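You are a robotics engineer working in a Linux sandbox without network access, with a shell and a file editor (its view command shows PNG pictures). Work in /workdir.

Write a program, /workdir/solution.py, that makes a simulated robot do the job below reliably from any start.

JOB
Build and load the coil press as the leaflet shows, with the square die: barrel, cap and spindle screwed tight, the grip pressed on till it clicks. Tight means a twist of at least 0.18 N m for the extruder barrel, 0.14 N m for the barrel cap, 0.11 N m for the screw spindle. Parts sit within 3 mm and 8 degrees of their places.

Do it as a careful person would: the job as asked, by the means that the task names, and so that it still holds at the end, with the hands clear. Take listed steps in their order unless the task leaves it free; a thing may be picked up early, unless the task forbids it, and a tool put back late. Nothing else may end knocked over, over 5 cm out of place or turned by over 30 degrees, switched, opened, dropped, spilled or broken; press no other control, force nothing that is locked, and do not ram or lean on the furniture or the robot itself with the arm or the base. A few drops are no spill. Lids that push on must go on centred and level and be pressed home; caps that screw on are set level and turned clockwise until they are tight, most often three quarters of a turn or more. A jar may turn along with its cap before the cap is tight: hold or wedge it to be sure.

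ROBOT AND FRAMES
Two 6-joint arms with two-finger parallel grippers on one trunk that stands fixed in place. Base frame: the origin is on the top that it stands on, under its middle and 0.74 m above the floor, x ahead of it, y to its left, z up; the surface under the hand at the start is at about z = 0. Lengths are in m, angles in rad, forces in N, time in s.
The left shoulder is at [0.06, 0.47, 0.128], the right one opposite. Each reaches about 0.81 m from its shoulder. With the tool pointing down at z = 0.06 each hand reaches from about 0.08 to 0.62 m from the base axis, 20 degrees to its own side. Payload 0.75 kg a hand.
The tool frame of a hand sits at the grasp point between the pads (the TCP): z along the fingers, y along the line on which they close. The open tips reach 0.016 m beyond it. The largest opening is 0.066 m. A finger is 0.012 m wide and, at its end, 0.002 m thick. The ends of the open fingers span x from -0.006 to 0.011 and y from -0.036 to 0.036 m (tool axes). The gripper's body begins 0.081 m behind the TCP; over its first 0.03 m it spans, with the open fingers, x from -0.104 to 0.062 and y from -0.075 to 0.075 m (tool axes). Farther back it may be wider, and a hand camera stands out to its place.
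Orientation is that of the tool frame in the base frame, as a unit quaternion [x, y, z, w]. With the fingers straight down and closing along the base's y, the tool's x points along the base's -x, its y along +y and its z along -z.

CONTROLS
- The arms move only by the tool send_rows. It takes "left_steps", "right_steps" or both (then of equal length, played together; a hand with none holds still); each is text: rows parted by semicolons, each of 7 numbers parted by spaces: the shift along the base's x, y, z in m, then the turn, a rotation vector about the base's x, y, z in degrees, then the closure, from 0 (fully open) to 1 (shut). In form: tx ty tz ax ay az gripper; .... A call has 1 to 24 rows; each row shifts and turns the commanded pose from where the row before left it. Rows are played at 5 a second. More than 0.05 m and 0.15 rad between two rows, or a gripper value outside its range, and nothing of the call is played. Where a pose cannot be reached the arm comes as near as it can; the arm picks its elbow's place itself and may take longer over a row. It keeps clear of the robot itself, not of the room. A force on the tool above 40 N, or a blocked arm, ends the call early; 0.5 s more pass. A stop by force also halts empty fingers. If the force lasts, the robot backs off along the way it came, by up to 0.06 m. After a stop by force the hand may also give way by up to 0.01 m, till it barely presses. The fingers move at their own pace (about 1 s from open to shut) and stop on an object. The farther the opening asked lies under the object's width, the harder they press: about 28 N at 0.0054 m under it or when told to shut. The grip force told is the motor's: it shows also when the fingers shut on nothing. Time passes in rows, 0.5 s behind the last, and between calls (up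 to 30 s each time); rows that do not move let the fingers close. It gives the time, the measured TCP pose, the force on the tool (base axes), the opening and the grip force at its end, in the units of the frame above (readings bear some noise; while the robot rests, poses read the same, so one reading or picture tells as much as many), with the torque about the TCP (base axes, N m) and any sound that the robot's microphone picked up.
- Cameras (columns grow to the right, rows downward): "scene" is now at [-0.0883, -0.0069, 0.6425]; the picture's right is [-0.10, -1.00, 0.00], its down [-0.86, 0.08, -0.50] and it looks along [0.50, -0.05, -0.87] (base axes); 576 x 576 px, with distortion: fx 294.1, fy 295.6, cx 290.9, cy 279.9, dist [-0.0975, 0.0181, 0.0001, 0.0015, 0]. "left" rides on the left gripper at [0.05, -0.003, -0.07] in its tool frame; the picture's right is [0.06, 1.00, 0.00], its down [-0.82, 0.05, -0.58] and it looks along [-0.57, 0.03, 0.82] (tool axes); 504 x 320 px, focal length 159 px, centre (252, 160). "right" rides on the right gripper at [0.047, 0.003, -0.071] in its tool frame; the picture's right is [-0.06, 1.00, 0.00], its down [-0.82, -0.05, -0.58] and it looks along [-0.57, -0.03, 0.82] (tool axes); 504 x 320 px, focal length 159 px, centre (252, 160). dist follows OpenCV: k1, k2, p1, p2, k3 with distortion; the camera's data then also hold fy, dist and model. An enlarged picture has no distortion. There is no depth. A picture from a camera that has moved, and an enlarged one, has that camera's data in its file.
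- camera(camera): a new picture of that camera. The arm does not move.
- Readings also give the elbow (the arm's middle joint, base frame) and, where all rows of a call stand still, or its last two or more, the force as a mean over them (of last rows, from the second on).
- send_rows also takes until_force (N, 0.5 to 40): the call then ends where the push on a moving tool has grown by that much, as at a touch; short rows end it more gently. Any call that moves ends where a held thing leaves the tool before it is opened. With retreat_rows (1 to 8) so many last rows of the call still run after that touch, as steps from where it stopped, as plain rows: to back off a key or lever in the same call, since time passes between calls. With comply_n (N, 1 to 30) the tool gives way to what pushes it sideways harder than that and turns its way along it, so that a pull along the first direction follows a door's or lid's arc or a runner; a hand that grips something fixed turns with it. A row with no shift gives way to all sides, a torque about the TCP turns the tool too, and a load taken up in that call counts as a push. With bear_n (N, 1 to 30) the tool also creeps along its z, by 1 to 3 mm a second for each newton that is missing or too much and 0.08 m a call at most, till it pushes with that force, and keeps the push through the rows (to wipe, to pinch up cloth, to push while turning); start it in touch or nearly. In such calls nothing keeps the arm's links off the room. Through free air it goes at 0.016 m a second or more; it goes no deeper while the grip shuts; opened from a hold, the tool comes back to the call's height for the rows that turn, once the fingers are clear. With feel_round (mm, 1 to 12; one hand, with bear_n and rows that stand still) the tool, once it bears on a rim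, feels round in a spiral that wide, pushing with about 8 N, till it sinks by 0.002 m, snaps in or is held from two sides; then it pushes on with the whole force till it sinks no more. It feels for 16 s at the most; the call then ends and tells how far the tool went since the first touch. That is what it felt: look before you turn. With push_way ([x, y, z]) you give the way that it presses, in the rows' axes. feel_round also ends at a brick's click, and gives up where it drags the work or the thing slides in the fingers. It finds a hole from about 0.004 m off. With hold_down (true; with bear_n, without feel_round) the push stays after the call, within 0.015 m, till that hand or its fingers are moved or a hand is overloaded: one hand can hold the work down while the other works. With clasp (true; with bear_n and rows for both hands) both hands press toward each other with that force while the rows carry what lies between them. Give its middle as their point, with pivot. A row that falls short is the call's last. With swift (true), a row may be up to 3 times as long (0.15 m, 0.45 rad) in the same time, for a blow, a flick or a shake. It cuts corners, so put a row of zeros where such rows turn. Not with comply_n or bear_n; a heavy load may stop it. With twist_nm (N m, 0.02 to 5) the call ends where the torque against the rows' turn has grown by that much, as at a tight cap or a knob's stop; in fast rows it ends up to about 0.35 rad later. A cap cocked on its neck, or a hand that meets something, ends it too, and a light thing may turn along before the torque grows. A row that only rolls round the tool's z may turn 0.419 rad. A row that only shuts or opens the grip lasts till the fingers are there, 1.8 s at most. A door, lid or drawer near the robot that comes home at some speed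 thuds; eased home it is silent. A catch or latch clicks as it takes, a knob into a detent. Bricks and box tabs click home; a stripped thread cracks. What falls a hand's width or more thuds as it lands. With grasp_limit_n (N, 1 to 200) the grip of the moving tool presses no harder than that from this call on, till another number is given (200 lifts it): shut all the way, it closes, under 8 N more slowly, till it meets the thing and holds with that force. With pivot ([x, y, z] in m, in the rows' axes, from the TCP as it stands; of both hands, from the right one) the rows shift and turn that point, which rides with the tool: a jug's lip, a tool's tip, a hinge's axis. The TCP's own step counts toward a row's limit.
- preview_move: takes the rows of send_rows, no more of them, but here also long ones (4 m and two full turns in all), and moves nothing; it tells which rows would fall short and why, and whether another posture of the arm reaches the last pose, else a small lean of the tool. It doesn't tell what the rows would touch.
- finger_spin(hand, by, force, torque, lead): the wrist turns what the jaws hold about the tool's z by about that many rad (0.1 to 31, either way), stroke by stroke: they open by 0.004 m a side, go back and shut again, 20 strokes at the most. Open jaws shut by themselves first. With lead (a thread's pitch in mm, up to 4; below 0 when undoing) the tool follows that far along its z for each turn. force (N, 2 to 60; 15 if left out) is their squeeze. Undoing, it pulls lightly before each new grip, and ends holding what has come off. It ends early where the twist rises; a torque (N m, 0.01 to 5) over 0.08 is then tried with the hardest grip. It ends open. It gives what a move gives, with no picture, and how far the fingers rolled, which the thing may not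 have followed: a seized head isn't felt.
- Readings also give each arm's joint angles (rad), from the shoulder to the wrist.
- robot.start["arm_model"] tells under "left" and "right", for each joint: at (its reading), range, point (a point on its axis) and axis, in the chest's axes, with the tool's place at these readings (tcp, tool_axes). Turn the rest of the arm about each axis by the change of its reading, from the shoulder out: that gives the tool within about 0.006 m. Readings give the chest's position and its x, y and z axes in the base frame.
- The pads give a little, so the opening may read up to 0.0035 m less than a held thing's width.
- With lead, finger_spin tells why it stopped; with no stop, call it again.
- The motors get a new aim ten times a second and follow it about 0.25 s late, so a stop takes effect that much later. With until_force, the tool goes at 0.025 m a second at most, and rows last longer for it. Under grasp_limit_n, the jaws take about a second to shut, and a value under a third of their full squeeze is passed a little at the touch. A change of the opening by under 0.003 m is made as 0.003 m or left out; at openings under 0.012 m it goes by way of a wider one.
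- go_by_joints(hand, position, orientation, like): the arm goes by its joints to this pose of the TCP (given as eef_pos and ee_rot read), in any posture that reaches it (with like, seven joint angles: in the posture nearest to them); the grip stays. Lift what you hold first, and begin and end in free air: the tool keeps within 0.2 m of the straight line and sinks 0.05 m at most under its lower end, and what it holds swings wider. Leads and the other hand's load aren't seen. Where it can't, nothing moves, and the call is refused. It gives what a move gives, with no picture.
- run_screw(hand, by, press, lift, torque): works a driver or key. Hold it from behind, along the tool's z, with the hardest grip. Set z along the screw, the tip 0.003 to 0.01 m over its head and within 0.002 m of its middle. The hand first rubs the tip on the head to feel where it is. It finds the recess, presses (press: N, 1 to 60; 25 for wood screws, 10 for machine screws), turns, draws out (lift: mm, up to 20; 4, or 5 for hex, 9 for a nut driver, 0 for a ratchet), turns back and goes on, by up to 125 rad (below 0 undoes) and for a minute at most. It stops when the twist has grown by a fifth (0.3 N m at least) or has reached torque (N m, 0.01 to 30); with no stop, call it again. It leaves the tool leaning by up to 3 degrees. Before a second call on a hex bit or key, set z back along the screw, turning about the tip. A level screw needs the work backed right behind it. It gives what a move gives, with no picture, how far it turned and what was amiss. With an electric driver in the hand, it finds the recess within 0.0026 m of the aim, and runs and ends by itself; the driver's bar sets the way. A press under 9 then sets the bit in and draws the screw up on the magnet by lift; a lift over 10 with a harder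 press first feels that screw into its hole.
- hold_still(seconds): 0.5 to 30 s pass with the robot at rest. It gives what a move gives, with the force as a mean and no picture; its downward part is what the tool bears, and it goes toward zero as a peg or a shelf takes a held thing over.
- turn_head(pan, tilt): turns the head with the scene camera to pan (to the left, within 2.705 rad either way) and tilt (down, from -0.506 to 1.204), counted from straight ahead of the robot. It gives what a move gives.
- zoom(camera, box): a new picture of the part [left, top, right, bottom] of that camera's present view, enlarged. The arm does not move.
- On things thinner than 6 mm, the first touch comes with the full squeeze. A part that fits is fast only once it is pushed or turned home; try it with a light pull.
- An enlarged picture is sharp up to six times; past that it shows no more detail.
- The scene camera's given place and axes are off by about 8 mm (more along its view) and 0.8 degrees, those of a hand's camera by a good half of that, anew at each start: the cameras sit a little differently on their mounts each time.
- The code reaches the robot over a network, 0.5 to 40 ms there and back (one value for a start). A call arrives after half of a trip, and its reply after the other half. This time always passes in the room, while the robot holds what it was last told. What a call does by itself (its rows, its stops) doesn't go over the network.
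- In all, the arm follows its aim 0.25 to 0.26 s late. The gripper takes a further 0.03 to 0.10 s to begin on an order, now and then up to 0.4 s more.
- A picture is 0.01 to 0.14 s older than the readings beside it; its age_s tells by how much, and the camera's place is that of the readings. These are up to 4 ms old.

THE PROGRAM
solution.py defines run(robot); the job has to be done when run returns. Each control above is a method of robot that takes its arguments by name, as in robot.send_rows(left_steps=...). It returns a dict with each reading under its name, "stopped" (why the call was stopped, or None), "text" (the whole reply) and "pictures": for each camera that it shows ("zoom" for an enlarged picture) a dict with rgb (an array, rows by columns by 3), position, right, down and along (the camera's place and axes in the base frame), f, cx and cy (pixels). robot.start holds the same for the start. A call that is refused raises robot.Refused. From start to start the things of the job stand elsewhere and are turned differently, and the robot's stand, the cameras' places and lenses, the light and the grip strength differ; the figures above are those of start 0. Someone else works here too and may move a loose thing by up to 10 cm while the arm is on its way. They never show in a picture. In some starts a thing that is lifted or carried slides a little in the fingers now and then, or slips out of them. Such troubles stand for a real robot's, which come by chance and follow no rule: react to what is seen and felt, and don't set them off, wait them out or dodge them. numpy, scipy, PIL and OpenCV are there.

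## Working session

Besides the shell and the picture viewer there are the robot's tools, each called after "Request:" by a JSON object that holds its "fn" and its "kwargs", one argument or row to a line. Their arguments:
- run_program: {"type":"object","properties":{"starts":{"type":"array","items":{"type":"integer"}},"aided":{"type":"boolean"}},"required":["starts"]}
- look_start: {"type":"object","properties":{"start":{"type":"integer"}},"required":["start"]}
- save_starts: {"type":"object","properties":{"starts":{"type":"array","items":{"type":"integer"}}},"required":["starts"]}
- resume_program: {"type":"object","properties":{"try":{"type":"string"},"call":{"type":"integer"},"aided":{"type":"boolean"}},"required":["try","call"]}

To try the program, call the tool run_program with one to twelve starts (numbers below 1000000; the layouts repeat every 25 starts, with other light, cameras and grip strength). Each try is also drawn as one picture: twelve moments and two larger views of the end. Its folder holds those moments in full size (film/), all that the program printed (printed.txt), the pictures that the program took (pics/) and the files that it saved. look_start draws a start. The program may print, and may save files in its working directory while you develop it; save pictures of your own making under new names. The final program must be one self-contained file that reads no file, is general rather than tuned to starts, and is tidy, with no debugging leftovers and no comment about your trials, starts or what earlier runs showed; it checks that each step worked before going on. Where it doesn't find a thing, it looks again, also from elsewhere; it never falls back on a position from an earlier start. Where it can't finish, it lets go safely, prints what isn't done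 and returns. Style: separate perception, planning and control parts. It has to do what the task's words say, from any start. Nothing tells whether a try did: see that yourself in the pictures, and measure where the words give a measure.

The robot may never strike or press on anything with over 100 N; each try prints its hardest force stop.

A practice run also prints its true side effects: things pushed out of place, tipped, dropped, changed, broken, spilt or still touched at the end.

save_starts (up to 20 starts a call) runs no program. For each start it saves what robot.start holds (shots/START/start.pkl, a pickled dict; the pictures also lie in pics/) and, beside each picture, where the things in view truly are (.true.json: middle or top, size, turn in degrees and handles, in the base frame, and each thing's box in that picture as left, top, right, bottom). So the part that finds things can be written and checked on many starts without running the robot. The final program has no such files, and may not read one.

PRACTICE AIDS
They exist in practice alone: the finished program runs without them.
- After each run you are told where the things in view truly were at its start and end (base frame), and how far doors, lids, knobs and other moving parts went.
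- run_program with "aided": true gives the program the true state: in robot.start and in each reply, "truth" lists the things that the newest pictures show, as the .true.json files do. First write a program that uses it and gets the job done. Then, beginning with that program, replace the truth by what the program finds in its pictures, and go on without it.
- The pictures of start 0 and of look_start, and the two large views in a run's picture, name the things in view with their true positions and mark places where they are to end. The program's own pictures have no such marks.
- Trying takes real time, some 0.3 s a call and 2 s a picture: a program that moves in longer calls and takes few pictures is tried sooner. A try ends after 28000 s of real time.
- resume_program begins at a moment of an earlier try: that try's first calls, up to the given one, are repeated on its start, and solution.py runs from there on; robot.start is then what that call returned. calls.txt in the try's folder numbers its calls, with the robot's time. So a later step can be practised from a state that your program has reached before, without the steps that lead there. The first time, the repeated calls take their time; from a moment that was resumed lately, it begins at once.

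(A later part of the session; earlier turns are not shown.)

View /workdir/view/a.png

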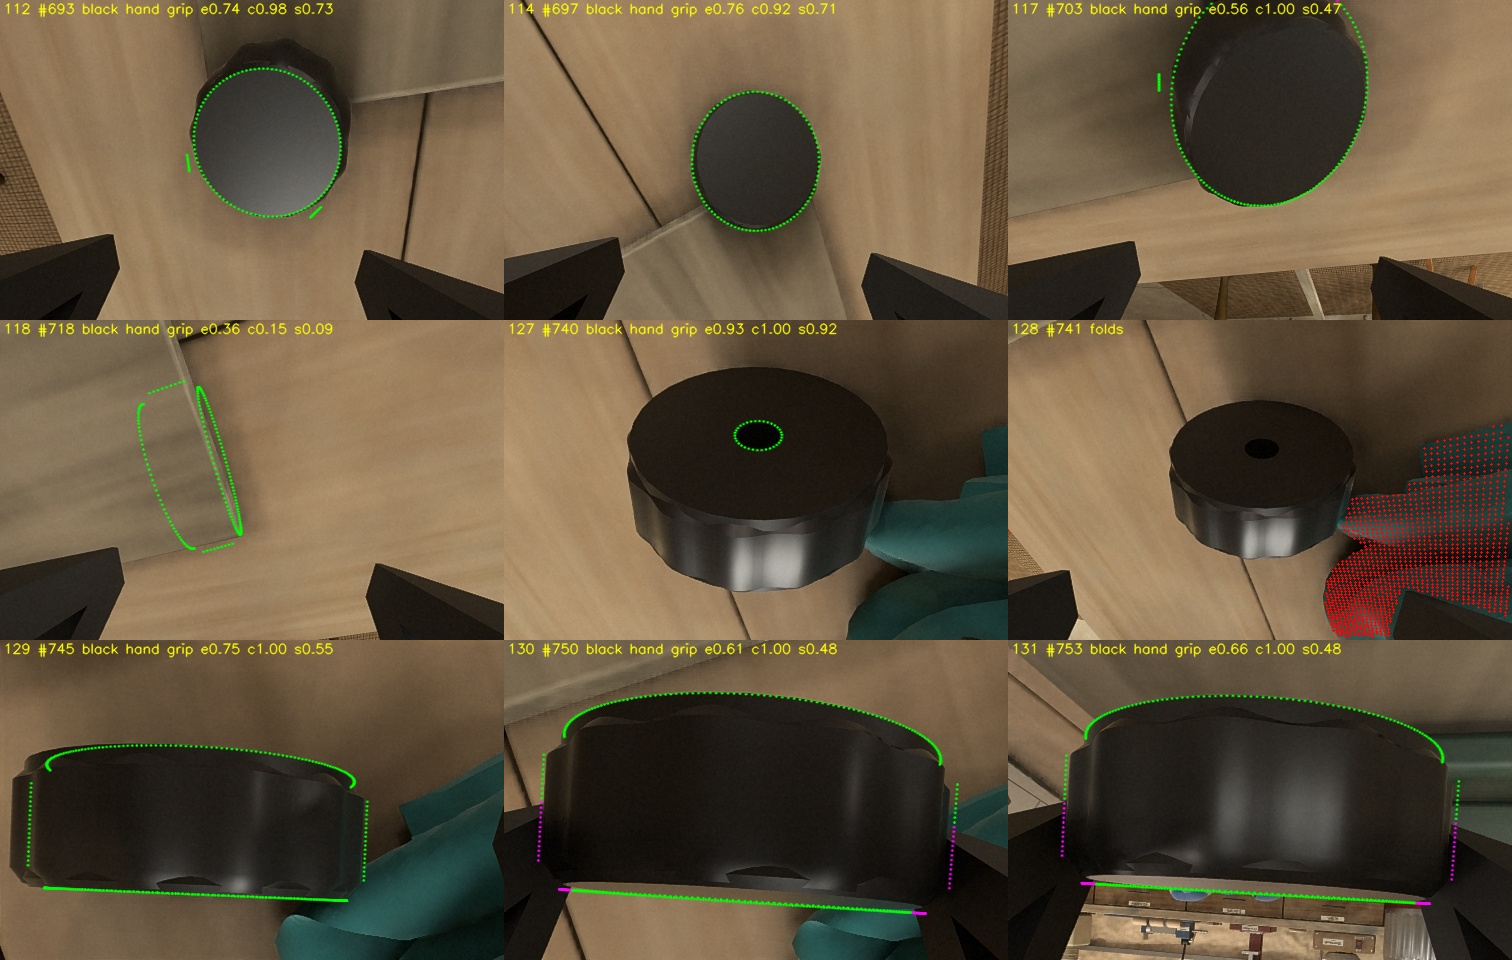

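```bash
cd /workdir && wc src/p[0-9]_*.py && cat src/p3_planning.py
```

```text
   114    364   2998 src/p0_head.py
   297   2026  14744 src/p1_models.py
   552   3279  27292 src/p2_vision.py
   506   3383  27223 src/p3_planning.py
   234   1198  10358 src/p4_control.py
   437   2356  21987 src/p5_job.py
   365   2034  18058 src/p6_build.py
  2505  14640 122660 total


# ======================================================================================
# Planning
# ======================================================================================

JOINTS = [0, 1, 3, 4, 5, 6]     # the readings list a third joint that these arms lack
LIMIT_MARGINS = np.array([0.17, 0.06, 0.17, 0.17, 0.17, 0.17])
DETOUR = 9                      # the cost of having to lay a part down once more
HOVER = 0.04                    # height from which the hand comes down on a thing


class Chain:
    """Kinematics of one arm: waist, shoulder, elbow and a spherical wrist."""

    def __init__(self, start, hand):
        model = start["arm_model"][hand]
        points = np.array(model["point"]) + start["chest position"]
        at = np.array(model["at"])[JOINTS]
        self.limits = np.array(model["range"])[JOINTS]
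        self.sense = np.sign(model["axis"][0][2])
        self.shoulder = points[1]
        upper = points[3] - points[1]
        self.upper, self.fore = norm(upper), norm(points[5] - points[3])
        self.hand = norm(np.add(model["tcp"], start["chest position"]) - points[5])
        self.crook = np.arctan2(upper @ heading(self.sense * at[0]), upper[2]) - at[1]

    def links(self, q):
        """The elbow's place, the wrist's place and the tool's pose."""
        waist = rot_z(self.sense * q[0])
        elbow = self.shoulder + waist @ rot_y(q[1] + self.crook)[:, 2] * self.upper
        forearm = waist @ rot_y(q[1] + q[2])
        wrist = elbow + forearm[:, 2] * self.fore
        R = forearm @ rot_z(self.sense * q[3]) @ rot_y(q[4]) @ rot_z(self.sense * q[5])
        return elbow, wrist, Pose(R, wrist + R[:, 2] * self.hand)

    def forward(self, q):
        return self.links(q)[2]

    def jacobian(self, q, point):
        """How a point of the tool frame shifts, and the tool turns, with each joint."""
        tool = self.forward(q)
        moved = [self.forward(q + nudge) for nudge in 1e-5 * np.eye(6)]
        return np.array([np.r_[pose(point) - tool(point), rotvec(pose.R @ tool.R.T)]
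                         for pose in moved]).T / 1e-5

    def stretch(self, pose):
        """How much of its full length the arm needs for a pose."""
        return norm(pose.at(-self.hand) - self.shoulder) / (self.upper + self.fore)

    def inverse(self, pose):
        """Joint angles for a pose, or as near to it as the arm stretches."""
        wrist = pose.at(-self.hand) - self.shoulder
        azimuth, out, span = np.arctan2(wrist[1], wrist[0]), norm(wrist[:2]), norm(wrist)
        cosine = (self.upper ** 2 + span ** 2 - self.fore ** 2) / (2 * self.upper * span)
        upper = np.arctan2(out, wrist[2]) - np.arccos(np.clip(cosine, -1, 1))
        fore = np.arctan2(out - self.upper * np.sin(upper), wrist[2] - self.upper * np.cos(upper))
        rest = (rot_z(azimuth) @ rot_y(fore)).T @ pose.R
        return np.array([self.sense * azimuth, upper - self.crook, fore - upper + self.crook,
                         self.sense * np.arctan2(rest[1, 2], rest[0, 2]),
                         np.arccos(np.clip(rest[2, 2], -1, 1)),
                         self.sense * np.arctan2(rest[2, 1], -rest[2, 0])])

    def strain(self, pose):
        """How awkward a pose is: 0 is easy, infinity is out of range or singular."""
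        q, stretch = self.inverse(pose), self.stretch(pose)
        room = (np.minimum(q - self.limits[:, 0], self.limits[:, 1] - q) - LIMIT_MARGINS).min()
        if not 0.3 < stretch < 0.985 or room < 0 or q[4] < 0.2:
            return np.inf
        return (12 * max(stretch - 0.87, 0) + 30 * max(stretch - 0.96, 0) + max(0.33 - room, 0)
                + 1.5 * max(0.6 - q[4], 0) + 0.1 * abs(q[3]) + 0.05 * abs(q[5]))

    def dead_band(self, q):
        """Each joint's mean of command minus reading, and half the width of its dead band."""
        _, wrist, tool = self.links(q)
        near, far = (np.array([wrist, tool.p]) - self.shoulder) @ heading(self.sense * q[0])
        lever = max(0.525 * near + 0.475 * far - 0.45, -0.25)
        return (np.array([0, -17.1 - 62.4 * lever, -10.6 - 15 * (far - near), 0, 0, 0]) / 1000,
                np.array([2.9, 18.7 + 28.3 * lever, 8.5, 1.8, 2.8, 3.3]) / 1000)

    def facing(self, point, lean=0.0, roll=0.0, swing=0.0):
        """A tool pose: pointing down, leant outward (or swung aside from that), rolled."""
        out = point - self.shoulder
        R = rot_z(np.arctan2(out[1], out[0]) + swing) @ rot_y(np.pi - lean) @ rot_z(roll)
        return Pose(R, point)


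def hand_spheres(opening, load=()):
    """The gripper, and the points of what it holds, as rows of x, y, z, radius."""
    body = [(x, y, z) for x in np.linspace(-0.104, 0.062, 8) for y in np.linspace(-0.075, 0.075, 7)
            for z in (-0.081, -0.111) if x > -0.06 or abs(y) < 0.04]
    fingers = np.hstack([np.vstack([TIPS + side * opening / 2 * Y, finger_points(opening, side)])
                         for side in (1, -1)])
    points = np.vstack([fingers.reshape(-1, 3), np.reshape(load, (-1, 3))])
    bulges = [(0.05, 0, -0.07, 0.017), (-0.075, 0, -0.125, 0.035), (0, 0, -0.135, 0.05),
              (0, 0, -0.17, 0.045)]
    return np.vstack([np.column_stack([points, np.zeros(len(points))]),
                      np.column_stack([body, np.full(len(body), 0.003)]), bulges])


def arm_spheres(chain, q, hand):
    elbow, wrist, tool = chain.links(q)
    flanks = np.outer([0.026, -0.026], heading(chain.sense * q[0] + np.pi / 2))
    upper_arm = [np.linspace([*elbow + flank, 0.04], [*chain.shoulder + flank, 0.04], 10)[:-3]
                 for flank in flanks]
    return np.vstack([np.column_stack([tool(hand[:, :3]), hand[:, 3]]),
                      np.linspace([*wrist, 0.045], [*elbow, 0.045], 9), *upper_arm])


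class World:
    """Where everything stands, as far as it is known."""

    def __init__(self):
        self.places = {}        # pose of each loose or built-in part, and of the fixtures
        self.built = []
        self.mishaps = []       # tool poses at which looking for or grasping a part has failed
        self.folds = np.empty((0, 3))       # points of cloth next to the part last looked at

    def press(self):
        """The shape of the press's top parts as built so far, in the stand's frame."""
        layers = [STAND, *self.built]
        drawn = [part for part in layers if part is STAND or part.thread][-2:]
        return stacked([(part.shape, part.seat) for part in drawn],
                       [(part.shape, part.seat) for part in layers if part not in drawn])

    def floor(self, points, margin=0.0):
        """The height of the table or the board under points, the board widened by a margin."""
        local = np.abs(self.places[BOARD].inv(points))
        return BOARD.height * (local < BOARD.shape.bounds[1] + margin)[..., :2].all(-1)

    def rested(self, part, pose, eye, leeway):
        """A sighted pose, moved along the line of sight to within a leeway of the floor."""
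        if (np.abs(self.places[STAND].inv(part.middle(pose))) < STAND.shape.bounds[1])[:2].all():
            return pose
        points, sight = pose(part.shape.hull), part.middle(pose) - eye
        sunk = (self.floor(points, -0.006) - points[:, 2]).max()
        raised = (points[:, 2] - self.floor(points, 0.006)).min()
        lift = max(sunk - leeway / 2, 0) - max(raised - leeway - 0.009 * (part in RAILS), 0)
        return pose.shifted(lift * sight / min(sight[2], -0.5 * norm(sight)))

    def neighbours(self, part, gap):
        """The small things that are less than a gap away from a loose part."""
        outline = self.places[part](part.shape.hull)
        return [other for other, pose in self.places.items()
                if other in ORDER + BYSTANDERS and other not in [part, *self.built]
                and other.shape.distance(pose.inv(outline)).min() < gap]

    def may_lean(self, part, pose):
        """Whether rails, the board's edge or a thing next to it could prop a part up."""
        outline = pose(part.shape.hull)
        spheres = np.column_stack([outline, np.zeros(len(outline))])
        at_edge = self.floor(outline, 0.004).max() > self.floor(outline, -0.004).min()
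        return part in RAILS or at_edge or self.clearance(spheres, [part, BOARD], False) < 0.003

    def misgiving(self, tool):
        """How often something has gone wrong at a tool pose like this one."""
        return sum(norm(tool.p - other.p) < 0.06 and (tool.R * other.R).sum() > 2.75
                   for other in self.mishaps)

    def snag(self, tool, opening):
        """How far cloth reaches into the strip that the fingers sweep as they shut, or near it."""
        x, y, _ = np.abs(tool.inv(self.folds) - PINCH).T
        return np.minimum(0.012 - x, opening / 2 + 0.004 - y).max(initial=0)

    def move_press(self, stand):
        self.places[STAND] = stand
        self.places.update({part: stand.shifted(part.seat * Z) for part in self.built})

    def clearance(self, spheres, ignore=(), table=True):
        """The least gap, up to 0.1, between the spheres and any thing not ignored."""
        points, radii = spheres[:, :3], spheres[:, 3]
        gap = min(float((points[:, 2] - radii).min()), 0.1) if table else 0.1
        for thing, pose in self.places.items():
            if thing not in ignore:
                local = pose.inv(points)
                low, high = thing.shape.bounds
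                near = np.maximum(low - local, local - high).max(1) - radii < gap
                if near.any():
                    gap = min(gap, float((thing.shape.distance(local[near]) - radii[near]).min()))
        return gap


def joint_span(a, b):
    return float((np.abs(b - a) * [2.2, 2.2, 1.6, 1, 1, 0.8]).max())


def grasp(part, azimuth, lean, side=1):
    """A tool pose in a part's frame, leaning from its axis; the ring is taken by its wall."""
    R = rot_z(azimuth) @ rot_y(np.pi - lean)
    height = part.hold - ((TIPS - PINCH) @ R[2]).min()
    return Pose(R, height * Z) @ Pose(p=side * 0.02515 * Y * (part is RING) - PINCH)


def grasps(part, pose, by_cloth):
    """Ways to take a part from above: a cost, its pose with x turned downhill, a grasp of that.

    Next to a cloth, the spindle may be held by just the outer end of its knob.
    """
    leans = np.radians([-142, -131, -120, -105, -90, -78, -65, -50, -35, -20, 0, 15, 24, 32, 40, 46,
                        52, 56, 59.5, 62, 65, 71, 77, 90, 105, 120, 131, 142])
    for end in ends(part, pose):
        if abs(end.axis[2]) < 0.9 and part is not DIE:
            end = end @ Pose(rot_z(np.arctan2(-end.R[2, 1], -end.R[2, 0])))
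        upright = end.axis[2] > 0.75
        spare = part.height - part.hold - 0.006 if upright and part.stands else 0
        rises = {BARREL: (0, 0.013, 0.026, 0.039), SPINDLE: (0, 0.005)[:1 + by_cloth]}.get(
            part, np.arange(0, max(spare, 0.001), 0.0039))
        for azimuth, lean, side in product(around(36 if upright else 72), leans,
                                           (1, -1)[:1 + (part is RING)]):
            way = grasp(part, azimuth, lean, side)
            R = end.R @ way.R
            slant = np.arccos(-R[2, 2].clip(-1, 1))
            if slant < 1.14 and abs(R[2, 1]) < 0.5:
                cost = (1.5 * abs(R[2, 1]) + 0.4 * slant + 20 * max(slant - 1.06, 0)
                        + 0.5 * max(way.R[2, 0], 0))
                for rise in rises:
                    yield cost + 100 * rise, end, way.shifted(rise * Z)


def bearing(tool):
    """The azimuth that a tool faces, square to the line on which its fingers close."""
    return float(np.arctan2(-tool.R[0, 1], tool.R[1, 1]))


def approach_width(part, spare=0.016):
    return min(part.width + spare, FULL_OPENING)


@dataclass
class Carry:
    """A way to bring a part from one pose to another in one grasp."""
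    cost: float
    source: Pose = None
    grasp: Pose = None
    target: Pose = None
    opening: float = None       # of the fingers as they come down on it


class Planner:
    """Finds postures, routes and grasps for one arm that keep clear of the world."""

    def __init__(self, world, arm):
        self.world, self.arm, self.chain = world, arm, arm.chain
        self.hand = arm.spheres()
        self.efforts, self.known = {}, {}       # what has been worked out already

    def gap(self, q, hand=None, ignore=()):
        """The least gap between the arm and the world, or between its hand and its pedestal."""
        hand = self.hand if hand is None else hand
        spheres = arm_spheres(self.chain, q, hand)
        own = PEDESTAL.distance(spheres[:len(hand), :3] - self.chain.shoulder * [1, 1, 0])
        return min(self.world.clearance(spheres, ignore), (own - hand[:, 3]).min())

    def route(self, goal):
        """Joint postures that lead to the goal posture, raising the arm where need be, or None."""
        start = self.arm.q
        ends = [(q, min(self.gap(q), 0.025) - 0.003) for q in (start, goal)]

        def clear(a, b, margin):
            return all(self.gap(q) >= min(margin, *(gap + 0.06 * joint_span(q, end)
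                                                    for end, gap in ends))
                       for q in np.linspace(a, b, 2 + int(joint_span(a, b) / 0.05)))

        def raised(q, by):
            return np.clip(q + by * np.array([0, -1, 0.2, 0, 0.5, 0]), *self.chain.limits.T)

        def above(q):
            tool = self.chain.forward(q).shifted(HOVER * Z)
            return self.chain.inverse(tool) if self.chain.strain(tool) < np.inf else q

        lifts = sorted(product((0, 0.12, 0.25, 0.45, 0.7), repeat=2), key=sum)
        detours = [[raised(start, a), raised(goal, b)] for a, b in lifts]
        first, last = above(start), above(goal)
        detours += [[first, raised(first, a), raised(last, b), last] for a, b in lifts]
        chance = np.random.default_rng(0)
        for a, b in lifts[3:] * 3:
            via = raised((start + goal) / 2, 0.4) + chance.normal(0, 0.3, 6) * [1, 1, 1, 0, 0, 0]
            detours.append([raised(start, a), via, raised(goal, b)])
        for margin, detour in product((0.025, 0.012, 0.004), detours):
            corners = [start, *detour, goal]
            if all(clear(a, b, margin) for a, b in zip(corners, corners[1:])):
                return corners[1:]
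        return None

    def escape(self):
        """A tool pose next to the present one at which the arm has more room."""
        steps = 0.015 * np.array(list(product((0, -1, 1), (0, -1, 1), (1, 0))))
        return max(map(self.arm.pose.shifted, steps),
                   key=lambda tool: self.gap(self.chain.inverse(tool)))

    def viewpoints(self, point, distances=(0.085, 0.13, 0.2), slant=0.0):
        """Tool poses from which the hand's camera sees a point well, the easiest first.

        slant is the angle from the vertical that the line of sight should have at least.
        """
        found = []
        for distance, lean, roll, swing in product(distances, (0, 0.3, 0.6, 0.9),
                                                   np.arange(-3, 4) * 0.85, (0, -0.7, 0.7)):
            tool = self.chain.facing(point, lean, roll, swing) @ Pose(p=(-0.015, 0, -distance))
            askew = angle_between(point - tool(self.arm.mount.p), -Z)
            cost = (self.chain.strain(tool) + 0.6 * max(askew - 0.4, 5 * (slant - askew), 0)
                    + 0.2 * lean + 3 * distance + 0.5 * self.world.misgiving(tool))
            if ((lean or not swing) and cost < np.inf and askew < 1.05
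                    and self.gap(self.chain.inverse(tool)) > 0.03):
                found.append((cost, tool))
        return [tool for _, tool in sorted(found, key=lambda entry: entry[0])]

    def overviews(self, point):
        """Tool poses from which the hand's camera looks nearly straight down on a point."""
        found, inward = [], unit((self.chain.shoulder - point) * [1, 1, 0])
        for slant, lean, roll, swing in product((0.1, 0.2, 0.3), (0, 0.3, 0.6, 0.9, 1.1),
                                                np.arange(-6, 7) * 0.45, (0, -0.6, 0.6)):
            R = self.chain.facing(point, lean, roll, swing).R
            tool = Pose(R, point + 0.1 * (Z + slant * inward) - R @ self.arm.mount.p)
            view = self.arm.outlook(tool)
            off_centre = np.abs(2 * view.project(point) / view.size - 1).max()
            cost = self.chain.strain(tool) + 3 * slant + 0.5 * off_centre
            if cost < np.inf and off_centre < 0.7 and self.gap(self.chain.inverse(tool)) > 0.015:
                if self.arm.mask(view, tool).shows(view.project([point]))[0]:
                    found.append((cost, tool))
        return [tool for _, tool in sorted(found, key=lambda entry: entry[0])]

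    def vantages(self, tool, shape, pose, level):
        """Poses near a tool pose that show a shape past the load, above all from a level up."""
        aside, found = tool.R[:, 1], []
        for side, back, up in product((0, 0.035, -0.035, 0.065, -0.065), (0, 0.03, 0.06, -0.03),
                                      (0.02, 0.045, 0.07)):
            near = tool.shifted(side * aside - back * np.cross(aside, Z) + up * Z)
            if self.chain.strain(near) < np.inf and self.gap(self.chain.inverse(near)) > 0.008:
                view = self.arm.mask(self.arm.outlook(near), near)
                points, pixels, _ = edges_in_picture(view, shape, pose, 3)
                shown = view.shows(pixels)
                steep = unit(view.pose.p - [*pose.p[:2], level])[2]
                worth = shown.mean() + np.mean([0, *shown[points[:, 2] > level]]) + min(steep, 0.55)
                found.append((5 * norm(near.p - tool.p) - worth, near))
        return [near for _, near in sorted(found, key=lambda entry: entry[0])]

    def has_room(self, part, tool, opening=None, hover=HOVER):
        """Whether the hand can come straight down to a part at this tool pose, and shut."""
        margin = min(part.hold / 2, 0.002)
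        hand = np.vstack([hand_spheres(opening or approach_width(part)),
                          hand_spheres(part.width)[:20]])
        return all(self.chain.strain(tool.shifted(up * Z)) < np.inf
                   and self.gap(self.chain.inverse(tool.shifted(up * Z)), hand, [part]) > margin
                   for up in (0, hover / 2, hover))

    def reaches(self, part, spot):
        """Whether the hand can come down on a spot at all."""
        return any(self.has_room(part, self.chain.facing(spot + 0.03 * Z, lean, 0, swing))
                   for lean, swing in product((0.7, 1.0, 0.4), (0, 0.5, -0.5, 1, -1)))

    def effort(self, part, tool):
        """The cost of letting a part go at this tool pose; it is infinite without room."""
        key = (part, *np.round(np.r_[200 * tool.p, 20 * tool.R[:, :2].ravel()]))
        if key not in self.efforts:
            cost = self.chain.strain(tool) + 0.3 * angle_between(tool.axis, -Z)
            hover = HOVER if tool.p[2] < 0.15 else HOVER / 2     # high up, the reach is short
            fits = cost < np.inf and self.has_room(part, tool.shifted(0.004 * Z), None, hover)
            self.efforts[key] = cost if fits else np.inf
        return self.efforts[key]

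    def first_turn(self, part, tool):
        """Cost and angle of turning a part in the grasp that brought it, till its thread takes."""
        options, worst = [], 0
        for angle in (0, 0.5, 1):
            turned = tool.turned(rot_z(-angle), self.world.places[STAND].p)
            worst = max(worst, self.effort(part, turned)) if worst < np.inf else worst
            options.append((worst + 1.2 * (1 - angle), angle))
        return min(options)

    def setting(self, part, way, targets):
        """The cost and pose of the easiest target for a part in this grasp."""
        def cost(target):
            if part.thread and target.p[2] > part.entry:    # on the press
                return self.first_turn(part, target @ way)[0]
            return self.effort(part, target @ way)

        return min(((cost(target), target) for target in targets), key=lambda pair: pair[0],
                   default=(np.inf, None))

    def picks(self, part, source):
        """The grasps that the hand has room for, as carries with no target, the easiest first."""
        outline = source(part.shape.hull)
        lift = np.clip((self.world.floor(outline) - outline[:, 2]).max(), 0, 0.003) * Z
        by_cloth = part.shape.distance(source.inv(self.world.folds)).min(initial=1) < 0.02
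        widths, options = [(0, approach_width(part)), (1.5, approach_width(part, 0.006))], []
        for cost, end, way in grasps(part, source, by_cloth):
            cost += self.chain.strain(end @ way) + 0.7 * self.world.misgiving(end @ way)
            for extra, opening in widths if cost < np.inf else ():
                snag = self.world.snag(end @ way, opening) if by_cloth else 0
                options.append(Carry(cost + extra + 400 * snag, end, way, opening=opening))
        for pick in sorted(options, key=lambda pick: pick.cost):
            if self.has_room(part, (pick.source @ pick.grasp).shifted(lift), pick.opening):
                yield pick

    def carry(self, part, source, targets):
        """The easiest way to take a part to one of the targets(grasp); its cost may be infinite."""
        self.known[source], picks = tee(self.known.get(source) or self.picks(part, source))
        best = Carry(np.inf)
        for pick in picks:
            if pick.cost + 0.2 >= best.cost:
                break
            setting, target = self.setting(part, pick.grasp, targets(pick.grasp))
            best = min(best, replace(pick, cost=pick.cost + 1.5 * setting, target=target),
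                       key=lambda carry: carry.cost)
        return best

    def upright(self, point, way, swings=(0, 18, -18, 34, -34, 50, -50, 70, -70, 150, -150)):
        """Upright poses at a point that turn a grasp of the part to various bearings."""
        ahead = bearing(self.chain.facing(point))
        return [Pose(rot_z(ahead + swing - bearing(way)), point) for swing in np.radians(swings)]

    def entries(self, part, way):
        """The poses in which a part in this grasp can begin to enter the press."""
        stand = self.world.places[STAND]
        if part is DIE:
            return [Pose(rot_z(yaw), stand.at(part.entry)) for yaw in around(4, stand.yaw)]
        if part is RING:    # it is drawn taut across the arm, where that is soft
            return self.upright(stand.at(part.entry), way, (0, 15, -15, 30, -30))
        return self.upright(stand.at(part.entry), way)

    def delivery(self, part, source):
        """The easiest way to take a part straight to the press, with the camera above its rim."""
        def targets(way):
            return self.entries(part, way) if way.axis[2] < (-0.42 if part.stands else -0.3) else []

        return self.carry(part, source, targets)

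    def unloading(self):
        """A way to set the load down on any free spot, held as it is, whatever its attitude."""
        part, held = self.arm.part, self.arm.held
        for lean, spot in product((0.6, 0.3, 0.9, 0), free_spots(self.world, part, [self.arm])):
            load = self.chain.facing(spot, lean) @ held
            load = load.shifted(spot - [*part.middle(load)[:2], load(part.shape.hull)[:, 2].min()])
            if self.has_room(part, (load @ held.inv).shifted(0.004 * Z)):
                return Carry(0, None, held.inv, load)
        raise Trouble(f"there is no room to put down the {part.name}")

    def stroke(self, part, pose):
        """Lean, first bearing and angle of a long and easy stroke for screwing a part."""
        ahead, found = bearing(self.chain.facing(pose.p)), []
        for lean, half, swing in product(np.radians([15, 24, 32, 40, 48, 56]),
                                         (0.75, 0.6, 0.45, 0.3), (0, 0.3, -0.3)):
            tools = [Pose(p=pose.p) @ grasp(part, ahead + swing + k * half, lean)
                     for k in (1, 0.5, 0, -0.5, -1)]
            cost = max(map(self.chain.strain, tools)) - 1.5 * half + 0.2 * lean
            found.append((cost, tools, (lean, ahead + swing + half, 2 * half)))
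        for cost, tools, stroke in sorted(found, key=lambda entry: entry[0]):
            if cost < np.inf and all(self.has_room(part, tool) for tool in tools):
                return stroke
        raise Trouble(f"the hand has no room to turn the {part.name}")


def free_spots(world, part, arms):
    """Places of the board with room for a part, the one that the arms reach best first."""
    board, found = world.places[BOARD], []
    radius = max(part.shape.bounds[1][0], part.height / 2)
    for x, y in product(np.arange(-0.3, 0.301, 0.02), np.arange(-0.11, 0.111, 0.02)):
        spot = board([x, y, BOARD.height])
        room = world.clearance(np.array([[*spot + 0.02 * Z, 0]]), [part, BOARD], False) - radius
        if room > 0.012 and abs(y) + radius < 0.135:
            reach = max(norm(spot - arm.chain.shoulder) for arm in arms)
            found.append((reach - 1.5 * min(room, 0.045), spot))
    spots = []
    for _, spot in sorted(found, key=lambda entry: entry[0]):
        if all(norm(spot - other) > 0.035 for other in spots):
            spots.append(spot)
    return spots


def ferrying(world, part, arm, builder, limit=np.inf):
    """The easiest way for an arm to lay a part where the builder, or itself, can take it on.

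    Its cost is infinite if there is none under the limit.
    """
    mover, taker = Planner(world, arm), Planner(world, builder)
    stages = [(spot, taker) for spot in free_spots(world, part, [arm, builder])
              if mover.reaches(part, spot) and taker.reaches(part, spot)][:10]
    if arm is not builder:
        stages += [(spot, mover) for spot in free_spots(world, part, [arm])
                   if mover.reaches(part, spot)][:4]
    level = Pose(rot_y(np.pi / 2), (-part.height / 2, 0, part.shape.bounds[1][0]))
    choices = [([Pose(p=spot)], taker) for spot, taker in stages if part.stands]
    upright = arm.held.axis[2] < -0.3 if arm.part else world.places[part].axis[2] > 0.75
    if part.lies and not (part in UNDERSIDES and upright):     # these may topple from their rims
        choices += [([Pose(rot_z(yaw), spot) @ level for yaw in around(12)], taker)
                    for spot, taker in stages]
    best = Carry(np.inf)
    for count, (rests, taker) in enumerate(choices):
        if min(best.cost, limit) < min(2.4 + 0.4 * count, DETOUR):
            break
        for rest in rests:
            def targets(way):
                if rest.axis[2] > 0.9:
                    return mover.upright(rest.p, way)
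                return [rest @ Pose(rot_z(turn - bearing(way))) for turn in around(2)]

            if arm.part:
                cost, target = mover.setting(part, arm.held.inv, targets(arm.held.inv))
                carry = Carry(1.5 * cost, None, arm.held.inv, target)
            else:
                carry = mover.carry(part, world.places[part], targets)
            if carry.cost + 0.5 < min(best.cost, limit):
                carry.cost = max(carry.cost, 1.2) + min(taker.delivery(part, rest).cost, DETOUR)
                best = carry if carry.cost < min(best.cost, limit) else best
    return best
```

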